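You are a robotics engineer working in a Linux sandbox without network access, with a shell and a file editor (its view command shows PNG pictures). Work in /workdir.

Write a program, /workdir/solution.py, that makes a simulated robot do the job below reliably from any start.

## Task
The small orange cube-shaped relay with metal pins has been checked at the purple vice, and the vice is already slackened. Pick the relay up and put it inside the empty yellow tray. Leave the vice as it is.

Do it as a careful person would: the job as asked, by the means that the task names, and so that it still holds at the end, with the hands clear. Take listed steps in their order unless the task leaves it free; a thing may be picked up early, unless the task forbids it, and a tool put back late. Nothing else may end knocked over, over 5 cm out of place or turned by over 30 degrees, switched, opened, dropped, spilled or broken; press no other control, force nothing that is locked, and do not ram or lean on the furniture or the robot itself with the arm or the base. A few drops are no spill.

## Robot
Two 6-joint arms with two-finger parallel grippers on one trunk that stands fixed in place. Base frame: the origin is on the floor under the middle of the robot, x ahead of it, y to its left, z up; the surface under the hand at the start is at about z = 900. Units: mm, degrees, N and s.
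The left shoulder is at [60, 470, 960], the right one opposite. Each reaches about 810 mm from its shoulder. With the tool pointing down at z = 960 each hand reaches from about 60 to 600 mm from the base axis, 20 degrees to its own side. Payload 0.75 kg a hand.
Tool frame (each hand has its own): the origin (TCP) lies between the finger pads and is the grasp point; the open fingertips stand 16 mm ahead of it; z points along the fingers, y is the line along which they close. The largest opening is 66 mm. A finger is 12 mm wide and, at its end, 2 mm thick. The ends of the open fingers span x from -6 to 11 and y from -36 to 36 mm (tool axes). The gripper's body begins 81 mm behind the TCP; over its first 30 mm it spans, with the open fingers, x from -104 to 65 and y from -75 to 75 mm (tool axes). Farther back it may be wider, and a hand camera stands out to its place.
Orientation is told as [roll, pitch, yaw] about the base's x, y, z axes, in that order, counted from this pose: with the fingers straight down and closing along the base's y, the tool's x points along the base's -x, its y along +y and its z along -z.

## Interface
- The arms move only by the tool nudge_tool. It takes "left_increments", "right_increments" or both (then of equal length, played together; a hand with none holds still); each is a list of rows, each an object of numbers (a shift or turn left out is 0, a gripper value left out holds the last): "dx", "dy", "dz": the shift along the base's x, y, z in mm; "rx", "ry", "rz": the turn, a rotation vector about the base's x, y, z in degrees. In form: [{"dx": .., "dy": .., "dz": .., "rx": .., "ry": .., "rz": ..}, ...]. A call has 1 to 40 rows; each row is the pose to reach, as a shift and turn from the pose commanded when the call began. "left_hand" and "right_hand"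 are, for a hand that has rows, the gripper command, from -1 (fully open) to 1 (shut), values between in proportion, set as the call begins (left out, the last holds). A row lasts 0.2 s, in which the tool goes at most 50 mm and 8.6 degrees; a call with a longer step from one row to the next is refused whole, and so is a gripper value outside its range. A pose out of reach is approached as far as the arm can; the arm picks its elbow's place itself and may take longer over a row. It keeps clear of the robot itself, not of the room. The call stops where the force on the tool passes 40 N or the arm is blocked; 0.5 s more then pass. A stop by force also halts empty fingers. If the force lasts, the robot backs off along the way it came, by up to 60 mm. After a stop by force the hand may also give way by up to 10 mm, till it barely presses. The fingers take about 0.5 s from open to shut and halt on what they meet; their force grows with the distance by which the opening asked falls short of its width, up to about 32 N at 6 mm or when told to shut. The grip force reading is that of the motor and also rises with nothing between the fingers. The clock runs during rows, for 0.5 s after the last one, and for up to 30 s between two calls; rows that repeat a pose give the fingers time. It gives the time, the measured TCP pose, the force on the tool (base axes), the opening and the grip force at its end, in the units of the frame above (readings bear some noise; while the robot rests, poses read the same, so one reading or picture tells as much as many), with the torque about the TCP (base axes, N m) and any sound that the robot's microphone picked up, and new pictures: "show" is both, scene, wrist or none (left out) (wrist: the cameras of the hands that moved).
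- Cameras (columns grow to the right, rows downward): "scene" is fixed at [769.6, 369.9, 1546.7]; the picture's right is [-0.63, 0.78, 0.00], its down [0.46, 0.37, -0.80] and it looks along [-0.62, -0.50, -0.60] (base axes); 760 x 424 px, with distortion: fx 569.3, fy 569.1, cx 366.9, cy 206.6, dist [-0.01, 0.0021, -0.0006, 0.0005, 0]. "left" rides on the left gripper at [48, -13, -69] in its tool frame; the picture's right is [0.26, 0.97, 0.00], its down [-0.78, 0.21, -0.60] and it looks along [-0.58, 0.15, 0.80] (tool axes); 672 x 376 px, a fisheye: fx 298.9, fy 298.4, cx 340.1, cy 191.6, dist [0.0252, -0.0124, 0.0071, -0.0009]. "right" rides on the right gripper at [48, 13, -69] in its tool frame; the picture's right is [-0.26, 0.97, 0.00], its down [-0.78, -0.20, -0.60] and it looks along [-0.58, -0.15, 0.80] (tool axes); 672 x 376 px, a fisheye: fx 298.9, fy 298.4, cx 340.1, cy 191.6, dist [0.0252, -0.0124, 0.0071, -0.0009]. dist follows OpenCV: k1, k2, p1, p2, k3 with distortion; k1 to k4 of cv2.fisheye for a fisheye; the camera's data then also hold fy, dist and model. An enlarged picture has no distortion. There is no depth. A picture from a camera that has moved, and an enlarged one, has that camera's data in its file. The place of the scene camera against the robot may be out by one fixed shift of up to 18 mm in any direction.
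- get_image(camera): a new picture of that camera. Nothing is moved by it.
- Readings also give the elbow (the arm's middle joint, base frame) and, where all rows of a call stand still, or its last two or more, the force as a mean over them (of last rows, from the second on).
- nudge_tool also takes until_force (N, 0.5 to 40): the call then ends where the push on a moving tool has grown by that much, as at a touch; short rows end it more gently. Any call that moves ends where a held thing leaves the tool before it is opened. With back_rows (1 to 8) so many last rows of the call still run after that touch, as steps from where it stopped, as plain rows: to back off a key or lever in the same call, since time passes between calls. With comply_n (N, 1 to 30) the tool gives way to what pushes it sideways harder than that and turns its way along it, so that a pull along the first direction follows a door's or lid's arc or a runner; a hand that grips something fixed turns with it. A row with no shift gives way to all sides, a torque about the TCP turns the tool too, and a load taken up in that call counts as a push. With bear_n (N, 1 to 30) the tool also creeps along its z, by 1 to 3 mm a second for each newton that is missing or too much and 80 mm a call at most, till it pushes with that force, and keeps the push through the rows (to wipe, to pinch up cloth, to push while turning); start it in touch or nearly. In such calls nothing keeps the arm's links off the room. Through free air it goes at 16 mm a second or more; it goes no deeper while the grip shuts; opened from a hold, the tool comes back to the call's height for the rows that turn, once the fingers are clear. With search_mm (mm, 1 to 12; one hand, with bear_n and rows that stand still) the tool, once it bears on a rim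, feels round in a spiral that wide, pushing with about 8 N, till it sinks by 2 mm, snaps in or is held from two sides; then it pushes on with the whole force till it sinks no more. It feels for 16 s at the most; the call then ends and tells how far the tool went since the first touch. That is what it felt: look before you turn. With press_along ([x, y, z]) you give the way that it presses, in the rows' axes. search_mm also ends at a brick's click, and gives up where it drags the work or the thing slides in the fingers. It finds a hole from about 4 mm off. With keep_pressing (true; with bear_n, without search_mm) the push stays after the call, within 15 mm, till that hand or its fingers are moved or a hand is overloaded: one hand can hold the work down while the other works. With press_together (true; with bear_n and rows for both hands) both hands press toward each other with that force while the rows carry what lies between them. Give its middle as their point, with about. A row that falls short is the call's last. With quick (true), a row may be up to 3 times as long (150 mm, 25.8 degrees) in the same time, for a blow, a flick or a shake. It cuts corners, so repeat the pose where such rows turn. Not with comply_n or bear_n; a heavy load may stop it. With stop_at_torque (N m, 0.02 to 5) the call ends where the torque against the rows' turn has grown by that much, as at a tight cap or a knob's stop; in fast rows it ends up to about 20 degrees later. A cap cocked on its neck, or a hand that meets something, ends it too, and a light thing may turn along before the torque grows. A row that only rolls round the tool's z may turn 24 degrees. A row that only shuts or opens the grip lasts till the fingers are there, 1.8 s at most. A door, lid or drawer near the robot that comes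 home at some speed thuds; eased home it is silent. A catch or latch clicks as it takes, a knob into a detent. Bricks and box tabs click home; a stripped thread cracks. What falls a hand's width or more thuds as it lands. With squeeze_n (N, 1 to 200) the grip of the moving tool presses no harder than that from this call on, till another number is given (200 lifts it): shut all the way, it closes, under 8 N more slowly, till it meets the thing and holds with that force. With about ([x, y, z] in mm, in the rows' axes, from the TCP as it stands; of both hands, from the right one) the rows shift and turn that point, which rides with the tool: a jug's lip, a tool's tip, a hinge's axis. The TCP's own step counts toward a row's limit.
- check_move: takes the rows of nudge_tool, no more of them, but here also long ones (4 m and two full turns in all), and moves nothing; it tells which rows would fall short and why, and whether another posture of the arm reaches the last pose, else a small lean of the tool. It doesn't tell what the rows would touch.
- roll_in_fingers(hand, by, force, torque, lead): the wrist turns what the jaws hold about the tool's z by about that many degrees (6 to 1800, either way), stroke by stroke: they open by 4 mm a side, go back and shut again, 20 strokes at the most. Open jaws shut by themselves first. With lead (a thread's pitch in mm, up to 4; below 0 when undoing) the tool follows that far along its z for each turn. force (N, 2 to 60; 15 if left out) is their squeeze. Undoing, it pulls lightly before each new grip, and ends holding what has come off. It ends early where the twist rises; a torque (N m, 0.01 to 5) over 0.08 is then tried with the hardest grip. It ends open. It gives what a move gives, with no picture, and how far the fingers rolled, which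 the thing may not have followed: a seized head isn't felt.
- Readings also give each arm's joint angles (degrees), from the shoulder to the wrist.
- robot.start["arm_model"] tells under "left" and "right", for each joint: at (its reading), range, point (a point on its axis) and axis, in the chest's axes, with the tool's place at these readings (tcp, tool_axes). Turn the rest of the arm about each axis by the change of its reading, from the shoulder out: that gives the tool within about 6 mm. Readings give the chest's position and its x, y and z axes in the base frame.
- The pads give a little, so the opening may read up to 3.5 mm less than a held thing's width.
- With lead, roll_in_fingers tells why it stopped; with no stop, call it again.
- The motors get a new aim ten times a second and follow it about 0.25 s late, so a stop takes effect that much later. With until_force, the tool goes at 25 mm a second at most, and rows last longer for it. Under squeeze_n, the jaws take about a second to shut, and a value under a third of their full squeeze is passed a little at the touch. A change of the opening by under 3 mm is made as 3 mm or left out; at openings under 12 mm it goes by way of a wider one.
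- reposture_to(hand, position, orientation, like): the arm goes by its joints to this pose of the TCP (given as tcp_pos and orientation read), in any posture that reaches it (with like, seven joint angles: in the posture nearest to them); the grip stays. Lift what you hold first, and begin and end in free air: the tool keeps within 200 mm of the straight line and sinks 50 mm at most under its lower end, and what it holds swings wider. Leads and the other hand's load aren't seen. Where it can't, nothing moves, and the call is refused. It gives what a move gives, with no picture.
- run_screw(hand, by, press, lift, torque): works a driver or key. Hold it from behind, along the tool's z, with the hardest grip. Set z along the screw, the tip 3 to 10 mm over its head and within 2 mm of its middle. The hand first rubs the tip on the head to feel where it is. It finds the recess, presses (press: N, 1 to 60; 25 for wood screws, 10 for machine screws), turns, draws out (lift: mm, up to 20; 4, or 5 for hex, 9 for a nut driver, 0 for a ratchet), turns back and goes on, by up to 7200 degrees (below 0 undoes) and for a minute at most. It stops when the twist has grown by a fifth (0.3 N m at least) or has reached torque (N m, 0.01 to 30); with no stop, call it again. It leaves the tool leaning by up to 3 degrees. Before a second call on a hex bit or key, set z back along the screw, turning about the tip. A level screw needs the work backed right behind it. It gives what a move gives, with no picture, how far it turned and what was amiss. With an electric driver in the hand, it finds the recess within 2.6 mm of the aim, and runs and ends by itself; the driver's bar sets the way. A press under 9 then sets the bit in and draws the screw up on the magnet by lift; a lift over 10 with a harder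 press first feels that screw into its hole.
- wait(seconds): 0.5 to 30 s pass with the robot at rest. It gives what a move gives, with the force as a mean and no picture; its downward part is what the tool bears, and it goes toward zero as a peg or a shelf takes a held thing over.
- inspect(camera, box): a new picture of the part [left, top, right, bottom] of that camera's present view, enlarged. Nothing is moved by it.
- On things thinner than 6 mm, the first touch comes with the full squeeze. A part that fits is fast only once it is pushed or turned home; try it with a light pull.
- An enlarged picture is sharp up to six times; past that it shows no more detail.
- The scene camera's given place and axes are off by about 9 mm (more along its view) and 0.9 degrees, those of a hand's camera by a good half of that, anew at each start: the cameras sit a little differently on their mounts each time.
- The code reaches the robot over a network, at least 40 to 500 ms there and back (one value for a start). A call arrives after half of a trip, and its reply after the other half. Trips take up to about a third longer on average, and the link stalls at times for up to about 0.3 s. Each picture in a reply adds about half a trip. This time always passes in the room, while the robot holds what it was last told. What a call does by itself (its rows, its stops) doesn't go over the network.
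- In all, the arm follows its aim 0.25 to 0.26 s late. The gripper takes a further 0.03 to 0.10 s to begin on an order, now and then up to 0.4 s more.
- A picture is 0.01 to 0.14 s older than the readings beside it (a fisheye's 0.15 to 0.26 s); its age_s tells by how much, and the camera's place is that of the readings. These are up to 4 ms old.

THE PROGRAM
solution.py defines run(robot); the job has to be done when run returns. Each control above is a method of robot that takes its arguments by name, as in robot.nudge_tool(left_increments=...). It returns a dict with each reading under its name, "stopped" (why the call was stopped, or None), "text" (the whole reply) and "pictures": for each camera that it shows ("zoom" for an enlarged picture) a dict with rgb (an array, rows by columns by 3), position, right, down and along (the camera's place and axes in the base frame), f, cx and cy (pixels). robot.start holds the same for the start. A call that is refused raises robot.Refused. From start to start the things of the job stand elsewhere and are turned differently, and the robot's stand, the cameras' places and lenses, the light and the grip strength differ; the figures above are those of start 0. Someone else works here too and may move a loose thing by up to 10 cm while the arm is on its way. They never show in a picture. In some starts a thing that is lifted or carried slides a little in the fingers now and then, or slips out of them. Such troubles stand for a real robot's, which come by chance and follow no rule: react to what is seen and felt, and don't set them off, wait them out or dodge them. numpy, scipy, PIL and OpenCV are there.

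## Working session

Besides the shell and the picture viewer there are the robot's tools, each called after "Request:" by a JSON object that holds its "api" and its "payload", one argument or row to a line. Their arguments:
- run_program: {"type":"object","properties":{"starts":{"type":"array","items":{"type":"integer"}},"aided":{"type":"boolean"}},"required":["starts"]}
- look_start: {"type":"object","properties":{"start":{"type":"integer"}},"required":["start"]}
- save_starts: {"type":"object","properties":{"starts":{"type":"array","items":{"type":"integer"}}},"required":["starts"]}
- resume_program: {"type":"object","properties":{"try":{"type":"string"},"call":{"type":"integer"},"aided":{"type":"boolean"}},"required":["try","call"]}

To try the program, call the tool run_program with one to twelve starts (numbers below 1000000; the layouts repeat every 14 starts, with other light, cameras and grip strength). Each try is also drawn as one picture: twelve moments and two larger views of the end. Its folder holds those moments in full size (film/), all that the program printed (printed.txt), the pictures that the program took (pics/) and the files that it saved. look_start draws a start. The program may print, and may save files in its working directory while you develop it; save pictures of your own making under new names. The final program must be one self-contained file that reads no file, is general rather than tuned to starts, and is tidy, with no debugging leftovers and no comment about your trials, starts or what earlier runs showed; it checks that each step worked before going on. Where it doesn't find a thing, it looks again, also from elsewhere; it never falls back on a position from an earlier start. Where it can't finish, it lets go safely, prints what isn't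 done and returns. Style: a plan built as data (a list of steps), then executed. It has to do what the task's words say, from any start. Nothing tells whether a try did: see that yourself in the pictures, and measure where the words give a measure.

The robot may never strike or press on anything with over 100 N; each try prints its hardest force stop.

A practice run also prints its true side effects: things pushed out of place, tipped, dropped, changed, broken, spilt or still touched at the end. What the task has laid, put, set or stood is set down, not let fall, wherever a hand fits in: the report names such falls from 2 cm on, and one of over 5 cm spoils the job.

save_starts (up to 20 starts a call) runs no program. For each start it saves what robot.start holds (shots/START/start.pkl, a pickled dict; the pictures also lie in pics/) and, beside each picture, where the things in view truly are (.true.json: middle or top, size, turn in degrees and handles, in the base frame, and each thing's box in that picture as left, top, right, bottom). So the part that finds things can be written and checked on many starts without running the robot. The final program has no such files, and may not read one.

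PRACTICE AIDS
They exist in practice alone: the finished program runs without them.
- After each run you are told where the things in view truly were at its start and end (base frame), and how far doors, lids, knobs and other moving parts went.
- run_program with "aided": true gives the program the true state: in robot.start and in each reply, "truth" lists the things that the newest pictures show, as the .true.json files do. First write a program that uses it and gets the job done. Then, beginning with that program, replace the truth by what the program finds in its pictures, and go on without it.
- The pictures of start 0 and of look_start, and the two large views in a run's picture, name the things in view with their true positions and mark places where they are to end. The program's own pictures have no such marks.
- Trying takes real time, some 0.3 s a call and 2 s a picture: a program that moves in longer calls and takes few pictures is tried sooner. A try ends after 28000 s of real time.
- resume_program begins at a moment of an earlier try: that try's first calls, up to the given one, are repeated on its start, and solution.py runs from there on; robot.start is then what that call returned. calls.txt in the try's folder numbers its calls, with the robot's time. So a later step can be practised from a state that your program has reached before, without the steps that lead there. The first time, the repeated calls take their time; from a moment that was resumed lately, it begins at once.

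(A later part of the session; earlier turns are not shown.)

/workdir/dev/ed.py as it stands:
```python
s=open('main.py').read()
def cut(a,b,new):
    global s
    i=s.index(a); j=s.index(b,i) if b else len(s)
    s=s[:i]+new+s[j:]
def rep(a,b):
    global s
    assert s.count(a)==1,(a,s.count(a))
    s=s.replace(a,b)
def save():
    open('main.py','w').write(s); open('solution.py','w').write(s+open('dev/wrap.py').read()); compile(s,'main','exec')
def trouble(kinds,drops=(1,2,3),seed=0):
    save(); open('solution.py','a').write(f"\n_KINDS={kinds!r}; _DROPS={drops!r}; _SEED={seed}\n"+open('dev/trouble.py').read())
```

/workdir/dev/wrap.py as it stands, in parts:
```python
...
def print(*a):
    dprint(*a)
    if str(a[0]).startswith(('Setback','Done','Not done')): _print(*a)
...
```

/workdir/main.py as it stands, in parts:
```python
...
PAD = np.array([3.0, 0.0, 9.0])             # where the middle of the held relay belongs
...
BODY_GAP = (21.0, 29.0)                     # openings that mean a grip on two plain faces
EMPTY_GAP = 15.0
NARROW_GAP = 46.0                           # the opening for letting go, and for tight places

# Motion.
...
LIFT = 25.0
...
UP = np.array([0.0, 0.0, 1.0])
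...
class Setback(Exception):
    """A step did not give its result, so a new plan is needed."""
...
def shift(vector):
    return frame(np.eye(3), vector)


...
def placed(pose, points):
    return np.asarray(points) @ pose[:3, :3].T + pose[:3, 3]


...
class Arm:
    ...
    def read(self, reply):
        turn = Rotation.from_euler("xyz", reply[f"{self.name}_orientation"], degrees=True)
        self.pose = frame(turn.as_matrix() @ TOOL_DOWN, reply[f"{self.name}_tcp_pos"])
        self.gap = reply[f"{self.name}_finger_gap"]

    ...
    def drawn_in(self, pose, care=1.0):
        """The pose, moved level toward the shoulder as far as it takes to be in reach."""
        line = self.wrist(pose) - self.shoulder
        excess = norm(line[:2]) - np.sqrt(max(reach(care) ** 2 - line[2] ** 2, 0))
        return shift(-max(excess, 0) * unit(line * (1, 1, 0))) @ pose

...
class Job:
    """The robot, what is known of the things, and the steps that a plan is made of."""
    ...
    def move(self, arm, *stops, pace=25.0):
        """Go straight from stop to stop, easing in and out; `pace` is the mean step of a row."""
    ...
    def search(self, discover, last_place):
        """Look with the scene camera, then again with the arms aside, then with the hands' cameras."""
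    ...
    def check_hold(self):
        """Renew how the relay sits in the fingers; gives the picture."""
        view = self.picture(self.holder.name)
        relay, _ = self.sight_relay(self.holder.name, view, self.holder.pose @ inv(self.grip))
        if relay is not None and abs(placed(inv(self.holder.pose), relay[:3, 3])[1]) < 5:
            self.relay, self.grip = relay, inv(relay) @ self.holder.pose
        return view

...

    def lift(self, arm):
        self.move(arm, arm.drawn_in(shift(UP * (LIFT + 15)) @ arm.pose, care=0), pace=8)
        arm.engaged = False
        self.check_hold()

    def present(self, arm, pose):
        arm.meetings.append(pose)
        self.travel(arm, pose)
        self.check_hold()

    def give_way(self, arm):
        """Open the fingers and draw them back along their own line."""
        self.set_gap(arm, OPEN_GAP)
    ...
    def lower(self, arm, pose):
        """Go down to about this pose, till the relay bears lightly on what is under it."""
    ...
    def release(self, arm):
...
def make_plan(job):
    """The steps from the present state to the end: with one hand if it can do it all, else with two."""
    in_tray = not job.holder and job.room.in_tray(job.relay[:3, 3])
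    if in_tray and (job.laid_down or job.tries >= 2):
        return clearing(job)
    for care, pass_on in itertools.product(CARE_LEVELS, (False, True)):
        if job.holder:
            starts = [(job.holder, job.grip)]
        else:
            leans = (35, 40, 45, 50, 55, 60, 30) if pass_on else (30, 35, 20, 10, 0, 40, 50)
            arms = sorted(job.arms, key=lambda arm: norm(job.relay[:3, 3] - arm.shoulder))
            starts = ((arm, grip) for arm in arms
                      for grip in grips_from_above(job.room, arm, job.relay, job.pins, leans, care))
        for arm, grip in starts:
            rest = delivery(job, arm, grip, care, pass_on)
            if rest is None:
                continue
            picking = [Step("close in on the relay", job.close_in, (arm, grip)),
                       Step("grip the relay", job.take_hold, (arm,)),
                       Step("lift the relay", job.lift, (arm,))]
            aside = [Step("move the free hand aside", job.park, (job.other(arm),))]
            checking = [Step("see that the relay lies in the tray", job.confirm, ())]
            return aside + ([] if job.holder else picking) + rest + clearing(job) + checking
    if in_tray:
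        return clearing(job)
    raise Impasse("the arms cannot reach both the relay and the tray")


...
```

```bash
cd /workdir && sed -n '/^grip the relay/,/^take the relay over/p' runs/013_start104/dev.txt | cut -c1-150 | head -48; echo; sed -n '/^look at the tray/,$p' runs/013_start108/dev.txt | cut -c1-150;  sed -n '/^hold the relay/,/^Setback/p' runs/013_start102/dev.txt | cut -c1-150 | head -12
```

```text
grip the relay
    t=28.1 l n=4 [235.9, 82.0, 1076.6] [3.1, -39.7, -4.0] F=[-2, -2, 5] gap=26.9,66.0 {'left_hand': 1.0}  
      pad in relay [1.1 2.3 2.1] pins [-1. -0. -0.]
lift the relay
    t=30.4 l n=8 [236.3, 81.5, 1114.3] [3.5, -39.6, -4.4] F=[-2, 15, -9] gap=26.8,66.0   
      relay[30] [239.7, 82.7, 1088.8] rot [2.8, -6.4, -2.2] score 0.57
      pad in relay [ 1.7  0.1 15.9] z [ 0.55 -0.   -0.84]
hold the relay out to the other hand
    t=34.5 l n=25 [287.0, 52.4, 1113.5] [9.2, -45.7, -36.4] F=[0, 0, -1] gap=0.0,66.0  stopped in row 9 (left hand): the held thing left the tool; the
Setback: the relay slipped out of the fingers
      relay[34] [259.1, 54.1, 1055.8] rot [0.5, 1.1, -27.8] score 0.65
      tray[36] [345.2, -133.3, 918.0] rot [0.0, 0.0, 98.6] score 0.59
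move the free hand aside
close in on the relay
    t=39.3 l n=4 [286.9, 52.5, 1113.4] [9.2, -45.7, -36.5] F=[0, 1, 0] gap=65.9,66.0 {'left_hand': -1.0}  
    t=41.4 l n=7 [195.7, 90.1, 1134.8] [1.5, -34.7, -28.5] F=[2, -4, -5] gap=65.9,66.0   
      relay[41] [275.9, 57.1, 1064.7] rot [1.9, -3.3, -32.1] score 0.67
      miss [ 28.4 -10.8 -99.3] [-1.4  3.  -4.4]
    t=44.7 l n=7 [242.2, 78.2, 1121.7] [1.1, -38.6, -32.6] F=[-1, -1, 7] gap=65.9,66.0   
      relay[45] [275.2, 59.5, 1063.6] rot [2.8, -3.9, -30.8] score 0.64
      miss [ -2.5   3.  -59.6] [ 2.9 -0.6 -0.9]
    t=49.5 l n=15 [241.6, 75.2, 1101.5] [5.0, -37.5, -33.8] F=[-4, 9, -3] gap=65.9,66.0   
      relay[49] [275.0, 58.0, 1063.9] rot [3.1, -3.9, -30.6] score 0.65
      miss [  9.8   1.  -43.3] [0.1 0.2 0.1]
    t=52.5 l n=6 [271.6, 59.0, 1072.7] [5.0, -37.4, -33.7] F=[-4, 9, -1] gap=65.9,66.0   
      relay[53] [274.6, 57.6, 1063.4] rot [3.4, -3.7, -30.7] score 0.63
      miss [0.2 0.5 0.1] [ 0.2  0.1 -0.1]
grip the relay
    t=55.6 l n=4 [272.0, 57.8, 1073.0] [4.7, -37.6, -33.6] F=[-2, 8, 0] gap=26.9,66.0 {'left_hand': 1.0}  
      pad in relay [-0.1  0.5 -0.1] pins [-1. -0. -0.]
lift the relay
    t=57.9 l n=8 [272.8, 57.0, 1111.1] [5.2, -37.6, -34.0] F=[-5, 14, -9] gap=26.9,66.0   
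      relay[58] [275.9, 56.5, 1101.6] rot [2.1, -2.5, -31.4] score 0.58
      pad in relay [0.2 0.1 0.1] z [ 0.59  0.02 -0.81]
hold the relay out to the other hand
    t=63.5 l n=19 [395.2, -34.5, 1148.4] [53.0, -50.5, -133.2] F=[-13, 11, -5] gap=26.9,66.0   
      relay[62] None score 0.48
      pad in relay [0.2 0.1 0.1] z [ 0.59  0.02 -0.81]
close in with the other hand
    t=68.9 r n=18 [344.4, -142.5, 1169.8] [65.7, -32.1, -4.4] F=[1, -2, 6] gap=26.9,66.0   
      offset [-1.  -0.5 -5.5]
      relay[66] [408.4, -42.1, 1157.6] rot [1.6, -40.3, -91.0] score 0.56
      miss [  47.1   -5.2 -100.7] [ 1.9 -2.  -2.9]
    t=72.9 r n=8 [393.0, -93.6, 1167.7] [66.6, -28.2, -3.7] F=[-10, -8, -6] gap=26.9,66.0   
      offset [-1.  -0.5 -5.5]
      relay[70] [409.3, -40.8, 1157.1] rot [3.2, -39.0, -87.0] score 0.54
      miss [ 11.3  -3.  -45.2] [ 3.1 -3.5  1.5]
    t=78.8 r n=16 [397.7, -91.1, 1173.8] [67.9, -27.8, 0.9] F=[-12, -10, -6] gap=26.9,66.0   

look at the tray
    t=32.9 l n=15 [340.2, 34.6, 1123.5] [-0.3, -24.6, -57.9] F=[-11, 16, -11] gap=27.5,65.9   
      relay[30] [343.4, 35.3, 1112.9] rot [3.0, 5.5, -55.2] score 0.59
      pad in relay [-1.4 -3.1  1.2] z [ 0.51 -0.03 -0.86]
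      tray[31] [440.2, -119.0, 918.0] rot [-0.0, -0.0, 145.4] score 0.73
bring the relay over the tray
    t=38.5 l n=10 [416.2, -81.2, 983.2] [0.1, -31.9, -37.6] F=[-14, 26, -7] gap=27.4,65.9   
      relay[35] [420.5, -80.5, 972.9] rot [-0.3, -2.1, -34.8] score 0.63
      pad in relay [-1.5 -3.1  1.4] z [ 0.5  -0.03 -0.87]
      tray[36] [428.6, -118.8, 918.0] rot [-0.0, 0.0, 146.7] score 0.76
set the relay down
    t=42.5 l n=4 [403.7, -83.4, 986.7] [0.5, -30.3, -37.8] F=[-14, 28, -8] gap=27.4,65.9   
    t=44.5 l n=6 [400.6, -84.4, 935.8] [0.5, -29.1, -38.6] F=[9, -17, 4] gap=27.4,65.9   
    t=47.4 l n=11 [400.5, -85.6, 926.3] [0.0, -29.8, -38.5] F=[10, -20, 7] gap=27.4,65.9 {'bear_n': 3, 'press_along': [0, 0, -1]}  
    t=50.4 l n=11 [400.7, -85.7, 926.3] [0.0, -30.0, -38.5] F=[9, -18, 9] gap=27.4,65.9 {'bear_n': 3, 'press_along': [0, 0, -1]}  
let go
    t=52.2 l n=4 [399.7, -86.5, 926.6] [-0.1, -30.1, -38.3] F=[-1, 2, 0] gap=46.2,65.9 {'left_hand': -0.39393939393939403}  
    t=55.6 l n=13 [398.7, -81.3, 1030.2] [-0.2, -30.1, -37.7] F=[-6, 12, -2] gap=46.4,65.9   
clear the left hand away
    t=57.7 l n=7 [368.4, -24.2, 1106.5] [0.6, -28.5, -38.3] F=[6, -12, 0] gap=46.4,65.9   
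    t=62.9 l n=22 [251.5, 446.9, 1201.5] [-0.8, -1.1, 0.3] F=[4, -1, -6] gap=46.4,65.9   
clear the right hand away
see that the relay lies in the tray
      relay[47] [399.7, -55.9, 892.4] rot [1.5, -3.0, -35.3] score 0.52
      tray[49] [409.8, -86.3, 918.0] rot [-0.0, -0.0, 143.2] score 0.69
Done: the relay lies in the yellow tray.
hold the relay out to the other hand
    t=40.8 l n=22 [494.0, 47.9, 1148.7] [66.0, -56.0, -142.8] F=[-17, 8, -5] gap=26.9,66.0   
      relay[34] [498.7, 42.3, 1145.2] rot [5.4, -42.4, -83.9] score 0.71
      pad in relay [ 0.9 -0.2 -1.7] z [ 0.75 -0.   -0.67]
close in with the other hand
    t=46.9 r n=20 [441.7, -63.3, 1153.2] [71.4, -34.6, -7.3] F=[-12, -10, -4] gap=26.9,66.0   
      offset [-5.25 -2.25  1.  ]
      relay[38] [512.6, 64.0, 1176.2] rot [2.7, -42.9, -80.4] score 0.52
      miss [  68.6  -30.5 -117. ] [-0.6 -4.3  0.4]
Setback: there is no room for this grip
hold the relay out to the other hand
    t=55.6 l n=6 [493.6, -32.6, 1145.5] [66.2, -54.2, -142.9] F=[-19, 14, -6] gap=26.9,66.0   
```

```bash
cd /workdir && cat > dev/t9.py <<'E'
import glob,re,numpy as np
n=0
for f in sorted(glob.glob('runs/*/dev.txt')):
    if '012_' in f: continue
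    n+=1; step=''; prev=None; out=[]
    for l in open(f):
        if not l.startswith(' '): step=l.strip()
        m=re.search(r'pad in relay \[(.*?)\] (\w+)',l)
        if m:
            p=np.array(m.group(1).split(),float)
            if m.group(2)=='z' and prev is not None and np.linalg.norm(p-prev)>3.2: out.append(f"{step[:14]}: {(p-prev).round()}")
            prev=p
    if out: print(f.split('/')[1],out)
print(n)
E
python3 dev/t9.py; python3 dev/show.py 013_start104:30,34,62 013_start108:30
```

```text
007_start14 ['look at the tr: [-0.  0.  4.]', 'hold the relay: [ 2. -0.  3.]']
008_start27 ['hold the relay: [2. 0. 3.]', 'look at the tr: [ 3.  0. -2.]']
009_start32 ['lift the relay: [-2. -2.  1.]']
009_start35 ['lift the relay: [-2. -2. -3.]']
009_start42 ['look at the tr: [-1. -0.  3.]']
010_start67 ['lift the relay: [-1. -3.  0.]']
010_start68 ['hold the relay: [1. 0. 4.]']
010_start74 ['look at the tr: [0. 2. 4.]']
013_start100 ['look at the tr: [0. 0. 4.]']
013_start102 ['look at the tr: [ 5.  1. -0.]']
013_start104 ['lift the relay: [ 1. -2. 14.]']
013_start106 ['bring the rela: [ 3. -0.  0.]']
013_start107 ['lift the relay: [ 1.  3. -2.]', 'bring the rela: [ 1. -0.  3.]']
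013_start108 ['lift the relay: [ 0. -4. -1.]']
013_start111 ['lift the relay: [-2. -3. -0.]']
56
```

View /workdir/dev/z.png

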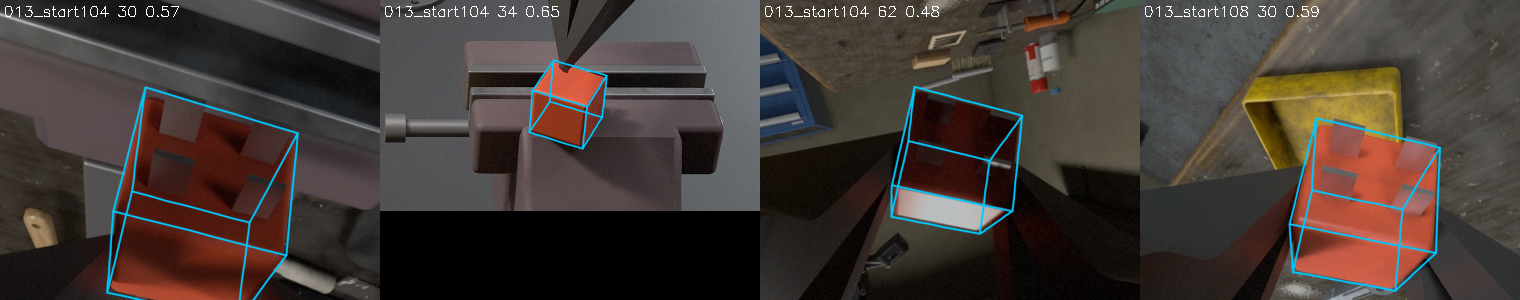

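```bash
cd /workdir && python3 - <<'E'
exec(open('dev/ed.py').read())
cut("    def lift(self","    def present(",'''    def lift(self, arm):
        """Raise the relay a little; if it slides down to the fingertips, put it back for a new grip."""
        seat = self.relay[:3, 3]
        self.move(arm, arm.drawn_in(shift(UP * (LIFT + 15)) @ arm.pose, care=0), pace=8)
        self.check_hold()
        if norm(placed(self.grip, PAD)) > MAX_SLIDE:
            self.lower(arm, shift(seat - self.relay[:3, 3]) @ arm.pose)
            self.release(arm)
            raise Setback("the relay slid in the fingers and was put back")
        arm.engaged = False

''')
rep("EMPTY_GAP = 15.0\n","EMPTY_GAP = 15.0\nMAX_SLIDE = 9.0                             # from PAD, for a grip that is fit for carrying\n")
rep("(30, 35, 20, 10, 0, 40, 50)","(30, 35, 20, 10, 0, 40, 50, 60)")
rep("(35, 40, 45, 50, 55, 60, 30)","(35, 40, 45, 50, 55, 60, 30, 70)")
save()
t=open('dev/trouble.py').read()
t+='''
_ci2=Job.close_in
def _close2(self, arm, grip):
    if _T.get('kind')=='slide': grip=shift([0,0,12.])@grip; _T['kind']=None
    _ci2(self, arm, grip)
Job.close_in=_close2
'''
open('dev/trouble.py','w').write(t)
trouble(['slide','tray','relay'])
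E
grep -n "def take_hold" -A12 main.py
```

```text
950:    def take_hold(self, arm):
951-        grip = inv(self.relay) @ arm.pose
952-        self.laid_down = False
953-        self.set_gap(arm, 0)
954-        if not BODY_GAP[0] < arm.gap < BODY_GAP[1]:
955-            if arm.gap > BODY_GAP[1] + 2 and self.pins is None:
956-                self.pins = FACES[np.argmax(FACES @ grip[:3, 1])]
957-            raise Setback(f"the fingers shut to {arm.gap:.0f} mm, which is no grip on the relay's body")
958-        self.holder, self.grip, self.tries = arm, grip, 0
959-
960-    def lift(self, arm):
961-        """Raise the relay a little; if it slides down to the fingertips, put it back for a new grip."""
962-        seat = self.relay[:3, 3]
```

Request:
{"api": "run_program", "payload": {
  "starts": [104,0,3,4,5,7,10,12]
}}

```text
start 104: the program ran to its end; ended at 124 s after 75 calls; force stops 0; side effects: none; picture: runs/014_start104/film.png
truly, at the start (base frame, mm): relay middle [232.0, 80.0, 1064.0], turned -90.0 degrees; yellow parts tray middle [352.0, -130.0, 918.0], turned -172.0 degrees; vice jaw middle [261.0, 75.0, 977.0], slid to 12.0 (shut 0.0, open 80.0); vice screw bar middle [150.0, 75.0, 952.0], turned to 720.0 degrees (shut 0.0, open 200.0); long screw middle [295.0, 207.0, 903.0], turned -32.0 degrees; bent steel pipe middle [295.0, 249.0, 909.0], turned -90.0 degrees; plastic plug middle [378.0, 199.0, 903.0], turned -90.0 degrees; steel pin middle [379.0, 233.0, 905.0], turned 7.0 degrees; wide tape roll middle [351.0, 343.0, 946.0], turned -90.0 degrees; centre punch middle [548.0, -200.0, 906.0], turned -10.0 degrees; rubber pad middle [474.0, 276.0, 908.0], turned -72.0 degrees; small pulley middle [545.0, 140.0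, 910.0], turned -90.0 degrees; burred long bolt middle [580.0, -260.0, 906.0], turned 5.0 degrees; plastic pipe stub middle [576.0, 228.0, 910.0], turned -106.0 degrees; ball bearing middle [610.0, 128.0, 906.0], turned -90.0 degrees
truly, at the end (base frame, mm): relay middle [349.0, -122.0, 922.0], turned -128.0 degrees; yellow parts tray middle [352.0, -130.0, 918.0], turned -172.0 degrees; wide tape roll middle [351.0, 343.0, 946.0], turned -90.0 degrees; tin can middle [449.0, 476.0, 967.0], turned -90.0 degrees; thread die middle [294.0, 565.0, 904.0], turned -90.0 degrees; bent steel pipe middle [295.0, 249.0, 909.0], turned -90.0 degrees; long screw middle [295.0, 207.0, 903.0], turned -32.0 degrees; steel pin middle [379.0, 233.0, 905.0], turned 7.0 degrees; rubber pad middle [474.0, 276.0, 908.0], turned -72.0 degrees; plastic plug middle [378.0, 199.0, 903.0], turned -90.0 degrees; cracked cart bracket middle [580.0, -449.0, 919.0], turned -82.0 degrees; vice jaw middle [261.0, 75.0, 977.0], slid to 12.0 (shut 0.0, open 80.0)
truly, parts that move: vice jaw slides from 0 (shut) to 80 (open) mm: 12 at the start, 12 to 12 on the way, 12 at the end; vice screw bar turns from 0 (shut) to 200 (open) degrees: 720 at the start, 720 to 720 on the way, 720 at the end
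trouble {'kind': 'relay', 'n': 3} [61. 79.  0.]
Setback: the relay is not where it was
Setback: the relay slid in the fingers and was put back
Done: the relay lies in the yellow tray.

start 0: the program ran to its end; ended at 72 s after 39 calls; force stops 0; side effects: none; picture: runs/014_start0/film.png
truly, at the start (base frame, mm): relay middle [282.0, 230.0, 1064.0], turned -90.0 degrees; yellow parts tray middle [402.0, -33.0, 918.0], turned -85.0 degrees; vice jaw middle [311.0, 225.0, 977.0], slid to 12.0 (shut 0.0, open 80.0); vice screw bar middle [200.0, 225.0, 952.0], turned to 720.0 degrees (shut 0.0, open 200.0); long screw middle [345.0, 357.0, 903.0], turned -32.0 degrees; bent steel pipe middle [345.0, 399.0, 909.0], turned -90.0 degrees; plastic plug middle [428.0, 349.0, 903.0], turned -90.0 degrees; steel pin middle [429.0, 383.0, 905.0], turned 7.0 degrees; wide tape roll middle [401.0, 493.0, 946.0], turned -90.0 degrees; small pulley middle [595.0, 290.0, 910.0], turned -90.0 degrees; rubber pad middle [524.0, 426.0, 908.0], turned -72.0 degrees; cracked cart bracket middle [630.0, -299.0, 919.0], turned -82.0 degrees
truly, at the end (base frame, mm): relay middle [400.0, -34.0, 917.0], turned -146.0 degrees; yellow parts tray middle [402.0, -33.0, 918.0], turned -85.0 degrees; vice jaw middle [311.0, 225.0, 977.0], slid to 12.0 (shut 0.0, open 80.0); vice screw bar middle [200.0, 225.0, 952.0], turned to 720.0 degrees (shut 0.0, open 200.0); cracked cart bracket middle [630.0, -299.0, 919.0], turned -82.0 degrees
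truly, parts that move: vice jaw slides from 0 (shut) to 80 (open) mm: 12 at the start, 12 to 12 on the way, 12 at the end; vice screw bar turns from 0 (shut) to 200 (open) degrees: 720 at the start, 720 to 720 on the way, 720 at the end
trouble {'kind': 'tray', 'n': 1} [-87.  49.   0.]
Setback: the tray is not where it was
Done: the relay lies in the yellow tray.

start 3: the program ran to its end; ended at 105 s after 59 calls; force stops 0; side effects: none; picture: runs/014_start3/film.png
truly, at the start (base frame, mm): relay middle [432.0, 180.0, 1064.0], turned -90.0 degrees; yellow parts tray middle [532.0, -30.0, 918.0], turned 138.0 degrees; vice screw bar middle [350.0, 175.0, 952.0], turned to 720.0 degrees (shut 0.0, open 200.0); vice jaw middle [461.0, 175.0, 977.0], slid to 12.0 (shut 0.0, open 80.0); long screw middle [495.0, 307.0, 903.0], turned -32.0 degrees; bent steel pipe middle [495.0, 349.0, 909.0], turned -90.0 degrees
truly, at the end (base frame, mm): relay middle [509.0, -54.0, 922.0], turned -136.0 degrees; yellow parts tray middle [532.0, -30.0, 918.0], turned 137.0 degrees; vice screw bar middle [350.0, 175.0, 952.0], turned to 720.0 degrees (shut 0.0, open 200.0); bent steel pipe middle [495.0, 349.0, 909.0], turned -90.0 degrees; wide tape roll middle [551.0, 443.0, 946.0], turned -90.0 degrees; vice jaw middle [461.0, 175.0, 977.0], slid to 12.0 (shut 0.0, open 80.0); thread die middle [494.0, 665.0, 904.0], turned -90.0 degrees
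truly, parts that move: vice screw bar turns from 0 (shut) to 200 (open) degrees: 720 at the start, 720 to 720 on the way, 720 at the end; vice jaw slides from 0 (shut) to 80 (open) mm: 12 at the start, 12 to 12 on the way, 12 at the end
trouble {'kind': 'tray', 'n': 1} [-98.  22.   0.]
Setback: the tray is not where it was
Done: the relay lies in the yellow tray.

start 4: the program ran to its end; ended at 104 s after 61 calls; force stops 0; side effects: none; picture: runs/014_start4/film.png
truly, at the start (base frame, mm): relay middle [482.0, 30.0, 1064.0], turned -90.0 degrees; yellow parts tray middle [595.0, -257.0, 918.0], turned -65.0 degrees; vice screw bar middle [400.0, 25.0, 952.0], turned to 720.0 degrees (shut 0.0, open 200.0); vice jaw middle [511.0, 25.0, 977.0], slid to 12.0 (shut 0.0, open 80.0); thread die middle [544.0, 515.0, 904.0], turned -90.0 degrees; drill bit middle [506.0, 630.0, 902.0], turned 6.0 degrees; drill bit middle [504.0, 636.0, 902.0], turned 6.0 degrees; tap wrench middle [587.0, 512.0, 919.0], turned -60.0 degrees; plastic offcut middle [560.0, 631.0, 902.0], turned -122.0 degrees; wide tape roll middle [601.0, 293.0, 946.0], turned -90.0 degrees; bent steel pipe middle [545.0, 199.0, 909.0], turned -90.0 degrees; hex nut middle [611.0, 648.0, 909.0], turned 17.0 degrees
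truly, at the end (base frame, mm): relay middle [590.0, -258.0, 922.0], turned -164.0 degrees; yellow parts tray middle [595.0, -257.0, 918.0], turned -65.0 degrees
truly, parts that move: vice screw bar turns from 0 (shut) to 200 (open) degrees: 720 at the start, 720 to 720 on the way, 720 at the end; vice jaw slides from 0 (shut) to 80 (open) mm: 12 at the start, 12 to 12 on the way, 12 at the end
trouble {'kind': 'slide', 'n': 2} [-99.  14.   0.]
Setback: there is no room for this grip
Done: the relay lies in the yellow tray.

start 5: the program ran to its end; ended at 58 s after 38 calls; force stops 0; side effects: none; picture: runs/014_start5/film.png
truly, at the start (base frame, mm): relay middle [382.0, 630.0, 1064.0], turned -90.0 degrees; yellow parts tray middle [477.0, 342.0, 918.0], turned -82.0 degrees; vice screw bar middle [300.0, 625.0, 952.0], turned to 720.0 degrees (shut 0.0, open 200.0); vice jaw middle [411.0, 625.0, 977.0], slid to 12.0 (shut 0.0, open 80.0)
truly, at the end (base frame, mm): relay middle [461.0, 333.0, 917.0], turned -114.0 degrees; yellow parts tray middle [477.0, 342.0, 918.0], turned -81.0 degrees; vice screw bar middle [300.0, 625.0, 952.0], turned to 720.0 degrees (shut 0.0, open 200.0); vice jaw middle [411.0, 625.0, 977.0], slid to 12.0 (shut 0.0, open 80.0)
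truly, parts that move: vice screw bar turns from 0 (shut) to 200 (open) degrees: 720 at the start, 720 to 720 on the way, 720 at the end; vice jaw slides from 0 (shut) to 80 (open) mm: 12 at the start, 12 to 12 on the way, 12 at the end
trouble {'kind': 'tray', 'n': 2} [32. 95.  0.]
Done: the relay lies in the yellow tray.

start 7: the program ran to its end; ended at 153 s after 74 calls; force stops 0; side effects: none; picture: runs/014_start7/film.png
truly, at the start (base frame, mm): relay middle [482.0, 130.0, 1064.0], turned -90.0 degrees; yellow parts tray middle [556.0, -90.0, 918.0], turned 20.0 degrees; vice screw bar middle [400.0, 125.0, 952.0], turned to 720.0 degrees (shut 0.0, open 200.0); vice jaw middle [511.0, 125.0, 977.0], slid to 12.0 (shut 0.0, open 80.0); long screw middle [545.0, 257.0, 903.0], turned -32.0 degrees; bent steel pipe middle [545.0, 299.0, 909.0], turned -90.0 degrees; plastic plug middle [628.0, 249.0, 903.0], turned -90.0 degrees; wide tape roll middle [601.0, 393.0, 946.0], turned -90.0 degrees; steel pin middle [629.0, 283.0, 905.0], turned 7.0 degrees
truly, at the end (base frame, mm): relay middle [558.0, -132.0, 922.0], turned -145.0 degrees; yellow parts tray middle [556.0, -90.0, 918.0], turned 20.0 degrees; vice screw bar middle [400.0, 125.0, 952.0], turned to 720.0 degrees (shut 0.0, open 200.0); wide tape roll middle [601.0, 393.0, 946.0], turned -90.0 degrees; bent steel pipe middle [545.0, 299.0, 909.0], turned -90.0 degrees
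truly, parts that move: vice screw bar turns from 0 (shut) to 200 (open) degrees: 720 at the start, 720 to 720 on the way, 720 at the end; vice jaw slides from 0 (shut) to 80 (open) mm: 12 at the start, 12 to 12 on the way, 12 at the end
trouble {'kind': 'slide', 'n': 2} [-46.  89.   0.]
Setback: the relay slid in the fingers and was put back
Done: the relay lies in the yellow tray.

start 10: the program ran to its end; ended at 120 s after 77 calls; force stops 0; side effects: none; picture: runs/014_start10/film.png
truly, at the start (base frame, mm): relay middle [332.0, 180.0, 1064.0], turned -90.0 degrees; yellow parts tray middle [427.0, -122.0, 918.0], turned 55.0 degrees; vice screw bar middle [250.0, 175.0, 952.0], turned to 720.0 degrees (shut 0.0, open 200.0); vice jaw middle [361.0, 175.0, 977.0], slid to 12.0 (shut 0.0, open 80.0); long screw middle [395.0, 307.0, 903.0], turned -32.0 degrees; bent steel pipe middle [395.0, 349.0, 909.0], turned -90.0 degrees; plastic plug middle [478.0, 299.0, 903.0], turned -90.0 degrees; steel pin middle [479.0, 333.0, 905.0], turned 7.0 degrees; wide tape roll middle [451.0, 443.0, 946.0], turned -90.0 degrees
truly, at the end (base frame, mm): relay middle [430.0, -126.0, 922.0], turned -138.0 degrees; yellow parts tray middle [427.0, -122.0, 918.0], turned 55.0 degrees; wide tape roll middle [451.0, 443.0, 946.0], turned -90.0 degrees; bent steel pipe middle [395.0, 349.0, 909.0], turned -90.0 degrees; long screw middle [395.0, 307.0, 903.0], turned -32.0 degrees; vice screw bar middle [250.0, 175.0, 952.0], turned to 720.0 degrees (shut 0.0, open 200.0); vice jaw middle [361.0, 175.0, 977.0], slid to 12.0 (shut 0.0, open 80.0); steel pin middle [479.0, 333.0, 905.0], turned 7.0 degrees; thread die middle [394.0,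 665.0, 904.0], turned -90.0 degrees; tap wrench middle [437.0, 662.0, 919.0], turned -60.0 degrees; plastic plug middle [478.0, 299.0, 903.0], turned -90.0 degrees; tin can middle [549.0, 576.0, 967.0], turned -90.0 degrees; rubber pad middle [574.0, 376.0, 908.0], turned -72.0 degrees
truly, parts that move: vice screw bar turns from 0 (shut) to 200 (open) degrees: 720 at the start, 720 to 720 on the way, 720 at the end; vice jaw slides from 0 (shut) to 80 (open) mm: 12 at the start, 12 to 12 on the way, 12 at the end
trouble {'kind': 'slide', 'n': 1} [59. 81.  0.]
Setback: the relay slid in the fingers and was put back
Done: the relay lies in the yellow tray.

start 12: the program ran to its end; ended at 110 s after 50 calls; force stops 0; side effects: none; picture: runs/014_start12/film.png
truly, at the start (base frame, mm): relay middle [482.0, 130.0, 1064.0], turned -90.0 degrees; yellow parts tray middle [592.0, -157.0, 918.0], turned 130.0 degrees; drill bit middle [506.0, 730.0, 902.0], turned 6.0 degrees; drill bit middle [504.0, 736.0, 902.0], turned 6.0 degrees; drill bit middle [503.0, 743.0, 902.0], turned 6.0 degrees; drill bit middle [502.0, 750.0, 902.0], turned 6.0 degrees; drill bit middle [501.0, 756.0, 902.0], turned 6.0 degrees; drill bit middle [500.0, 763.0, 902.0], turned 6.0 degrees; drill bit middle [498.0, 769.0, 902.0], turned 6.0 degrees; vice screw bar middle [400.0, 125.0, 952.0], turned to 720.0 degrees (shut 0.0, open 200.0); thread die middle [544.0, 615.0, 904.0], turned -90.0 degrees; plastic offcut middle [560.0, 731.0, 902.0], turned -122.0 degrees; tap wrench middle [587.0, 612.0, 919.0], turned -60.0 degrees; vice jaw middle [511.0, 125.0, 977.0], slid to 12.0 (shut 0.0, open 80.0); hex nut middle [611.0, 748.0, 909.0], turned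 17.0 degrees; shallow tin middle [620.0, 756.0, 915.0], turned -90.0 degrees
truly, at the end (base frame, mm): relay middle [579.0, -164.0, 922.0], turned -149.0 degrees; yellow parts tray middle [592.0, -157.0, 918.0], turned 130.0 degrees; vice screw bar middle [400.0, 125.0, 952.0], turned to 720.0 degrees (shut 0.0, open 200.0); wide tape roll middle [601.0, 393.0, 946.0], turned -90.0 degrees; bent steel pipe middle [545.0, 299.0, 909.0], turned -90.0 degrees
truly, parts that move: vice screw bar turns from 0 (shut) to 200 (open) degrees: 720 at the start, 720 to 720 on the way, 720 at the end; vice jaw slides from 0 (shut) to 80 (open) mm: 12 at the start, 12 to 12 on the way, 12 at the end
trouble {'kind': 'relay', 'n': 1} [93. 38.  0.]
Done: the relay lies in the yellow tray.
```

```bash
cd /workdir && sed -n '/^grip the relay/,/^close in on/p' runs/014_start104/dev.txt | cut -c1-150 | head -22; grep -B5 -A6 "Setback" runs/014_start0/dev.txt | cut -c1-150; grep -B4 -A1 "Setback" runs/014_start3/dev.txt | cut -c1-150; grep -B6 -A6 "Setback" runs/014_start4/dev.txt | cut -c1-150
```

```text
grip the relay
    t=24.9 l n=4 [235.0, 81.1, 1078.0] [3.5, -38.3, -4.9] F=[-1, -2, 7] gap=26.9,66.0 {'left_hand': 1.0}  
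      pad in relay [0.3 1.5 3.2] pins [-1. -0. -0.]
lift the relay
    t=27.2 l n=8 [235.6, 79.8, 1112.7] [3.9, -38.2, -5.4] F=[-2, 15, -10] gap=26.9,66.0   
      relay[28] [240.7, 80.8, 1091.4] rot [3.7, -4.9, -2.8] score 0.60
      pad in relay [-0.7 -0.  12. ] z [ 0.55 -0.01 -0.83]
    t=29.9 l n=3 [234.0, 79.6, 1111.6] [3.6, -38.2, -4.8] F=[1, -1, 7] gap=26.9,66.0   
    t=32.8 l n=11 [233.1, 79.1, 1087.0] [3.9, -38.1, -5.0] F=[0, -6, 8] gap=26.9,66.0 {'bear_n': 3, 'press_along': [0, 0, -1]}  
    t=35.7 l n=11 [233.8, 78.5, 1087.0] [3.6, -38.7, -4.9] F=[0, 4, 1] gap=26.9,66.0 {'bear_n': 3, 'press_along': [0, 0, -1]}  
    t=37.4 l n=4 [233.3, 78.5, 1086.1] [3.7, -38.5, -4.9] F=[1, -4, 4] gap=45.9,66.0 {'left_hand': -0.39393939393939403}  
    t=40.7 l n=13 [232.4, 78.0, 1183.8] [3.7, -38.2, -5.0] F=[-1, 17, -12] gap=45.9,66.0   
Setback: the relay slid in the fingers and was put back
      relay[36] [219.6, 75.6, 1054.2] rot [-0.5, 1.5, 1.5] score 0.71
      tray[38] [345.8, -133.2, 918.0] rot [-0.0, 0.0, 98.7] score 0.61
move the free hand aside
close in on the relay
grip the relay
    t=56.5 l n=4 [233.5, 80.5, 1075.5] [2.9, -38.1, -5.6] F=[2, -12, 1] gap=26.9,66.0 {'left_hand': 1.0}  
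      pad in relay [-1.7  2.5  0.2] pins [-1. -0. -0.]
lift the relay
    t=58.8 l n=8 [235.2, 80.8, 1115.8] [2.9, -38.2, -5.7] F=[-1, 4, -8] gap=26.9,66.0   
look at the tray
    t=33.2 l n=17 [290.0, 79.5, 1123.4] [-0.3, -9.5, -60.9] F=[-11, 19, -15] gap=27.0,65.9   
      relay[29] [289.8, 81.2, 1114.1] rot [9.5, 22.4, -62.2] score 0.66
      pad in relay [ 0.1 -0.1  0. ] z [ 0.54  0.06 -0.84]
      tray[30] None None
Setback: the tray is not where it was
      tray[32] [401.5, -36.9, 918.0] rot [-0.0, 0.0, 5.8] score 0.65
move the free hand aside
look at the tray
    t=38.5 l n=6 [357.1, 47.0, 1123.8] [-0.2, -14.6, -56.3] F=[-9, 13, -9] gap=27.0,65.9   
      relay[36] [356.9, 48.5, 1114.2] rot [6.4, 17.8, -57.9] score 0.66
      pad in relay [ 0.2 -0.  -0.1] z [ 0.54  0.05 -0.84]
    t=34.3 l n=15 [371.4, 94.8, 1125.3] [-0.5, -15.1, -51.6] F=[-14, 17, -15] gap=27.0,65.9   
      relay[33] [373.1, 97.2, 1114.7] rot [6.8, 16.8, -51.5] score 0.61
      pad in relay [ 0.3 -2.9  1.3] z [ 0.54  0.01 -0.84]
      tray[34] None None
Setback: the tray is not where it was
      tray[36] [513.3, -9.8, 918.0] rot [0.0, -0.0, 47.4] score 0.69
    t=5.6 r n=13 [254.8, -443.5, 1184.9] [0.7, 0.5, 0.0] F=[10, 2, 10] gap=66.1,66.1   
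close in on the relay
    t=10.3 l n=20 [385.9, 52.0, 1140.4] [1.3, -40.0, -2.9] F=[-9, 21, -14] gap=66.1,66.1   
      offset [ 1.75  1.5  -2.  ]
      relay[9] [490.2, 17.9, 1082.5] rot [3.4, -7.4, -2.2] score 0.67
      miss [ 42.5  33.3 -97.2] [ 1.9  7.2 -1.6]
Setback: there is no room for this grip
move the free hand aside
close in on the relay
    t=13.9 l n=6 [378.6, 19.5, 1127.6] [4.9, -57.5, -6.3] F=[1, -3, 7] gap=66.1,66.1   
      offset [ 1.75  1.   -1.  ]
      relay[13] [484.6, 8.1, 1088.1] rot [3.5, -8.8, -3.8] score 0.70
      miss [  26.5    7.3 -101.3] [-0.6  1.1 -1.5]
```

```bash
cd /workdir && python3 - <<'E'
exec(open('dev/ed.py').read())
rep('''        seat = self.relay[:3, 3]
''','''        seat, grip = self.relay[:3, 3], self.grip
''')
rep("        if norm(placed(self.grip, PAD)) > MAX_SLIDE:","        if (arm.pose @ inv(grip) - self.relay)[2, 3] > MAX_SLIDE:")
rep("MAX_SLIDE = 9.0                             # from PAD, for a grip that is fit for carrying","MAX_SLIDE = 6.0                             # in a grip that is fit for carrying")
rep("if it slides down to the fingertips, put it back","if it slides down in the fingers, put it back")
trouble(['drop'],(2,2,3,3,4))
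E
```

```text
(no output)
```

Request:
{"api": "run_program", "payload": {
  "starts": [3,8,2,9,11,13]
}}

```text
start 3: the program ran to its end; ended at 118 s after 67 calls; force stops 0; side effects: none; picture: runs/015_start3/film.png
truly, at the start (base frame, mm): relay middle [432.0, 180.0, 1064.0], turned -90.0 degrees; yellow parts tray middle [532.0, -30.0, 918.0], turned 138.0 degrees; vice screw bar middle [350.0, 175.0, 952.0], turned to 720.0 degrees (shut 0.0, open 200.0); vice jaw middle [461.0, 175.0, 977.0], slid to 12.0 (shut 0.0, open 80.0); long screw middle [495.0, 307.0, 903.0], turned -32.0 degrees; bent steel pipe middle [495.0, 349.0, 909.0], turned -90.0 degrees
truly, at the end (base frame, mm): relay middle [504.0, -93.0, 922.0], turned 119.0 degrees; yellow parts tray middle [532.0, -30.0, 918.0], turned 137.0 degrees; vice screw bar middle [350.0, 175.0, 952.0], turned to 720.0 degrees (shut 0.0, open 200.0); bent steel pipe middle [495.0, 349.0, 909.0], turned -90.0 degrees; wide tape roll middle [551.0, 443.0, 946.0], turned -90.0 degrees; long screw middle [495.0, 307.0, 903.0], turned -32.0 degrees; vice jaw middle [461.0, 175.0, 977.0], slid to 12.0 (shut 0.0, open 80.0); thread die middle [494.0, 665.0, 904.0], turned -90.0 degrees; steel pin middle [579.0, 333.0, 905.0], turned 7.0 degrees; tap wrench middle [537.0, 662.0, 919.0], turned -60.0 degrees
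truly, parts that move: vice screw bar turns from 0 (shut) to 200 (open) degrees: 720 at the start, 720 to 720 on the way, 720 at the end; vice jaw slides from 0 (shut) to 80 (open) mm: 12 at the start, 12 to 12 on the way, 12 at the end
trouble {'kind': 'drop', 'n': 3} [-98.  22.   0.]
forced drop at [ 504.  -18. 1122.] look at the tray
Setback: the relay slipped out of the fingers
Done: the relay lies in the yellow tray.

start 8: the program ran to its end; ended at 145 s after 80 calls; force stops 0; side effects: none; picture: runs/015_start8/film.png
truly, at the start (base frame, mm): relay middle [382.0, 130.0, 1064.0], turned -90.0 degrees; yellow parts tray middle [444.0, -93.0, 918.0], turned 91.0 degrees; vice screw bar middle [300.0, 125.0, 952.0], turned to 720.0 degrees (shut 0.0, open 200.0); vice jaw middle [411.0, 125.0, 977.0], slid to 12.0 (shut 0.0, open 80.0); long screw middle [446.0, 257.0, 903.0], turned -32.0 degrees; bent steel pipe middle [445.0, 299.0, 909.0], turned -90.0 degrees; plastic plug middle [528.0, 249.0, 903.0], turned -90.0 degrees; steel pin middle [529.0, 283.0, 905.0], turned 7.0 degrees; wide tape roll middle [501.0, 393.0, 946.0], turned -90.0 degrees; rubber pad middle [624.0, 326.0, 908.0], turned -72.0 degrees
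truly, at the end (base frame, mm): relay middle [452.0, -94.0, 922.0], turned -140.0 degrees; yellow parts tray middle [444.0, -93.0, 918.0], turned 91.0 degrees; wide tape roll middle [501.0, 393.0, 946.0], turned -90.0 degrees; bent steel pipe middle [445.0, 299.0, 909.0], turned -90.0 degrees; thread die middle [444.0, 615.0, 904.0], turned -90.0 degrees; tap wrench middle [487.0, 612.0, 919.0], turned -60.0 degrees; vice screw bar middle [300.0, 125.0, 952.0], turned to 720.0 degrees (shut 0.0, open 200.0); vice jaw middle [411.0, 125.0, 977.0], slid to 12.0 (shut 0.0, open 80.0); tin can middle [599.0, 526.0, 967.0], turned -90.0 degrees; drill bit middle [406.0, 730.0, 902.0], turned 6.0 degrees; drill bit middle [405.0, 736.0, 902.0], turned 6.0 degrees; steel pin middle [529.0, 283.0, 905.0], turned 7.0 degrees; drill bit middle [403.0, 743.0, 902.0], turned 6.0 degrees
truly, parts that move: vice screw bar turns from 0 (shut) to 200 (open) degrees: 720 at the start, 720 to 720 on the way, 720 at the end; vice jaw slides from 0 (shut) to 80 (open) mm: 12 at the start, 12 to 12 on the way, 12 at the end
trouble {'kind': 'drop', 'n': 4} [94. 34.  0.]
forced drop at [ 444. -101.  998.] bring the relay over the tray
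Setback: the relay slipped out of the fingers
Done: the relay lies in the yellow tray.

start 2: the program ran to its end; ended at 94 s after 56 calls; force stops 0; side effects: none; picture: runs/015_start2/film.png
truly, at the start (base frame, mm): relay middle [282.0, 230.0, 1064.0], turned -90.0 degrees; yellow parts tray middle [366.0, -98.0, 918.0], turned -9.0 degrees; vice jaw middle [311.0, 225.0, 977.0], slid to 12.0 (shut 0.0, open 80.0); vice screw bar middle [200.0, 225.0, 952.0], turned to 720.0 degrees (shut 0.0, open 200.0); long screw middle [345.0, 357.0, 903.0], turned -32.0 degrees; bent steel pipe middle [345.0, 399.0, 909.0], turned -90.0 degrees; plastic plug middle [428.0, 349.0, 903.0], turned -90.0 degrees; wide tape roll middle [401.0, 493.0, 946.0], turned -90.0 degrees; small pulley middle [595.0, 290.0, 910.0], turned -90.0 degrees; rubber pad middle [524.0, 426.0, 908.0], turned -72.0 degrees; cracked cart bracket middle [630.0, -299.0, 919.0], turned -82.0 degrees
truly, at the end (base frame, mm): relay middle [347.0, -67.0, 917.0], turned -149.0 degrees; yellow parts tray middle [366.0, -98.0, 918.0], turned -9.0 degrees; bent steel pipe middle [345.0, 399.0, 909.0], turned -90.0 degrees; vice jaw middle [311.0, 225.0, 977.0], slid to 12.0 (shut 0.0, open 80.0); long screw middle [345.0, 357.0, 903.0], turned -32.0 degrees; vice screw bar middle [200.0, 225.0, 952.0], turned to 720.0 degrees (shut 0.0, open 200.0); cracked cart bracket middle [630.0, -299.0, 919.0], turned -82.0 degrees
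truly, parts that move: vice jaw slides from 0 (shut) to 80 (open) mm: 12 at the start, 12 to 12 on the way, 12 at the end; vice screw bar turns from 0 (shut) to 200 (open) degrees: 720 at the start, 720 to 720 on the way, 720 at the end
trouble {'kind': 'drop', 'n': 2} [-92.  40.   0.]
forced drop at [ 301.  207. 1099.] look at the tray
Setback: the relay slipped out of the fingers
Done: the relay lies in the yellow tray.

start 9: the program ran to its end; ended at 127 s after 71 calls; force stops 0; side effects: none; picture: runs/015_start9/film.png
truly, at the start (base frame, mm): relay middle [432.0, 580.0, 1064.0], turned -90.0 degrees; yellow parts tray middle [514.0, 390.0, 918.0], turned 19.0 degrees; vice screw bar middle [350.0, 575.0, 952.0], turned to 720.0 degrees (shut 0.0, open 200.0); vice jaw middle [461.0, 575.0, 977.0], slid to 12.0 (shut 0.0, open 80.0); bent steel pipe middle [495.0, 749.0, 909.0], turned -90.0 degrees; long screw middle [495.0, 707.0, 903.0], turned -32.0 degrees
truly, at the end (base frame, mm): relay middle [483.0, 371.0, 917.0], turned -99.0 degrees; yellow parts tray middle [491.0, 372.0, 918.0], turned 18.0 degrees; vice screw bar middle [350.0, 575.0, 952.0], turned to 720.0 degrees (shut 0.0, open 200.0); vice jaw middle [461.0, 575.0, 977.0], slid to 12.0 (shut 0.0, open 80.0)
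truly, parts that move: vice screw bar turns from 0 (shut) to 200 (open) degrees: 720 at the start, 720 to 720 on the way, 720 at the end; vice jaw slides from 0 (shut) to 80 (open) mm: 12 at the start, 12 to 12 on the way, 12 at the end
trouble {'kind': 'drop', 'n': 3} [-82. -58.   0.]
forced drop at [508. 386. 979.] bring the relay over the tray
Setback: the relay slipped out of the fingers
Done: the relay lies in the yellow tray.

start 11: the program ran to its end; ended at 74 s after 45 calls; force stops 0; side effects: none; picture: runs/015_start11/film.png
truly, at the start (base frame, mm): relay middle [332.0, 180.0, 1064.0], turned -90.0 degrees; yellow parts tray middle [452.0, -132.0, 918.0], turned -45.0 degrees; vice screw bar middle [250.0, 175.0, 952.0], turned to 720.0 degrees (shut 0.0, open 200.0); vice jaw middle [361.0, 175.0, 977.0], slid to 12.0 (shut 0.0, open 80.0); bent steel pipe middle [395.0, 349.0, 909.0], turned -90.0 degrees; steel pin middle [479.0, 333.0, 905.0], turned 7.0 degrees; wide tape roll middle [451.0, 443.0, 946.0], turned -90.0 degrees
truly, at the end (base frame, mm): relay middle [560.0, 49.0, 914.0], turned -122.0 degrees; yellow parts tray middle [452.0, -132.0, 918.0], turned -45.0 degrees; wide tape roll middle [451.0, 443.0, 946.0], turned -90.0 degrees; bent steel pipe middle [395.0, 349.0, 909.0], turned -90.0 degrees; vice screw bar middle [250.0, 175.0, 952.0], turned to 720.0 degrees (shut 0.0, open 200.0); vice jaw middle [361.0, 175.0, 977.0], slid to 12.0 (shut 0.0, open 80.0); steel pin middle [479.0, 333.0, 905.0], turned 7.0 degrees; thread die middle [394.0, 665.0, 904.0], turned -90.0 degrees; tap wrench middle [437.0, 662.0, 919.0], turned -60.0 degrees; tin can middle [549.0, 576.0, 967.0], turned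 -90.0 degrees; rubber pad middle [574.0, 376.0, 908.0], turned -72.0 degrees
truly, parts that move: vice screw bar turns from 0 (shut) to 200 (open) degrees: 720 at the start, 720 to 720 on the way, 720 at the end; vice jaw slides from 0 (shut) to 80 (open) mm: 12 at the start, 12 to 12 on the way, 12 at the end
trouble {'kind': 'drop', 'n': 3} [-99.  15.   0.]
forced drop at [ 445.  -17. 1120.] look at the tray
Setback: the relay slipped out of the fingers
Not done: the relay has not been seen safely in the yellow tray, since the arms cannot reach both the relay and the tray.

start 13: the program ran to its end; ended at 120 s after 62 calls; force stops 0; side effects: none; picture: runs/015_start13/film.png
truly, at the start (base frame, mm): relay middle [332.0, 80.0, 1064.0], turned -90.0 degrees; yellow parts tray middle [415.0, -231.0, 918.0], turned -174.0 degrees; wide tape roll middle [451.0, 343.0, 946.0], turned -90.0 degrees; thread die middle [394.0, 565.0, 904.0], turned -90.0 degrees; tap wrench middle [437.0, 562.0, 919.0], turned -60.0 degrees; tin can middle [549.0, 476.0, 967.0], turned -90.0 degrees; drill bit middle [356.0, 680.0, 902.0], turned 6.0 degrees; drill bit middle [355.0, 686.0, 902.0], turned 6.0 degrees; bent steel pipe middle [395.0, 249.0, 909.0], turned -90.0 degrees; drill bit middle [353.0, 693.0, 902.0], turned 6.0 degrees; drill bit middle [352.0, 700.0, 902.0], turned 6.0 degrees; vice jaw middle [361.0, 75.0, 977.0], slid to 12.0 (shut 0.0, open 80.0); plastic offcut middle [410.0, 681.0, 902.0], turned -122.0 degrees; drill bit middle [351.0, 706.0, 902.0], turned 6.0 degrees; vice screw bar middle [250.0, 75.0, 952.0], turned to 720.0 degrees (shut 0.0, open 200.0); drill bit middle [350.0, 713.0, 902.0], turned 6.0 degrees
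truly, at the end (base frame, mm): relay middle [449.0, -279.0, 918.0], turned 134.0 degrees; yellow parts tray middle [473.0, -292.0, 918.0], turned -175.0 degrees; wide tape roll middle [451.0, 343.0, 946.0], turned -90.0 degrees; thread die middle [394.0, 565.0, 904.0], turned -90.0 degrees; tap wrench middle [437.0, 562.0, 919.0], turned -60.0 degrees; bent steel pipe middle [395.0, 249.0, 909.0], turned -90.0 degrees; tin can middle [549.0, 476.0, 967.0], turned -90.0 degrees; long screw middle [395.0, 207.0, 903.0], turned -32.0 degrees; plastic offcut middle [410.0, 681.0, 902.0], turned -122.0 degrees; steel pin middle [479.0, 233.0, 905.0], turned 7.0 degrees; steel shim middle [536.0, 580.0, 901.0], turned -66.0 degrees; vice screw bar middle [250.0, 75.0, 952.0], turned to 720.0 degrees (shut 0.0, open 200.0); vice jaw middle [361.0, 75.0, 977.0], slid to 12.0 (shut 0.0, open 80.0); plastic plug middle [478.0, 199.0, 903.0], turned -90.0 degrees; shallow tin middle [470.0, 706.0, 915.0], turned -90.0 degrees
truly, parts that move: vice jaw slides from 0 (shut) to 80 (open) mm: 12 at the start, 12 to 12 on the way, 12 at the end; vice screw bar turns from 0 (shut) to 200 (open) degrees: 720 at the start, 720 to 720 on the way, 720 at the end
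trouble {'kind': 'drop', 'n': 2} [20. 98.  0.]
forced drop at [ 406.    2. 1143.] hold the relay out to the other hand
Setback: the relay slipped out of the fingers
Done: the relay lies in the yellow tray.
```

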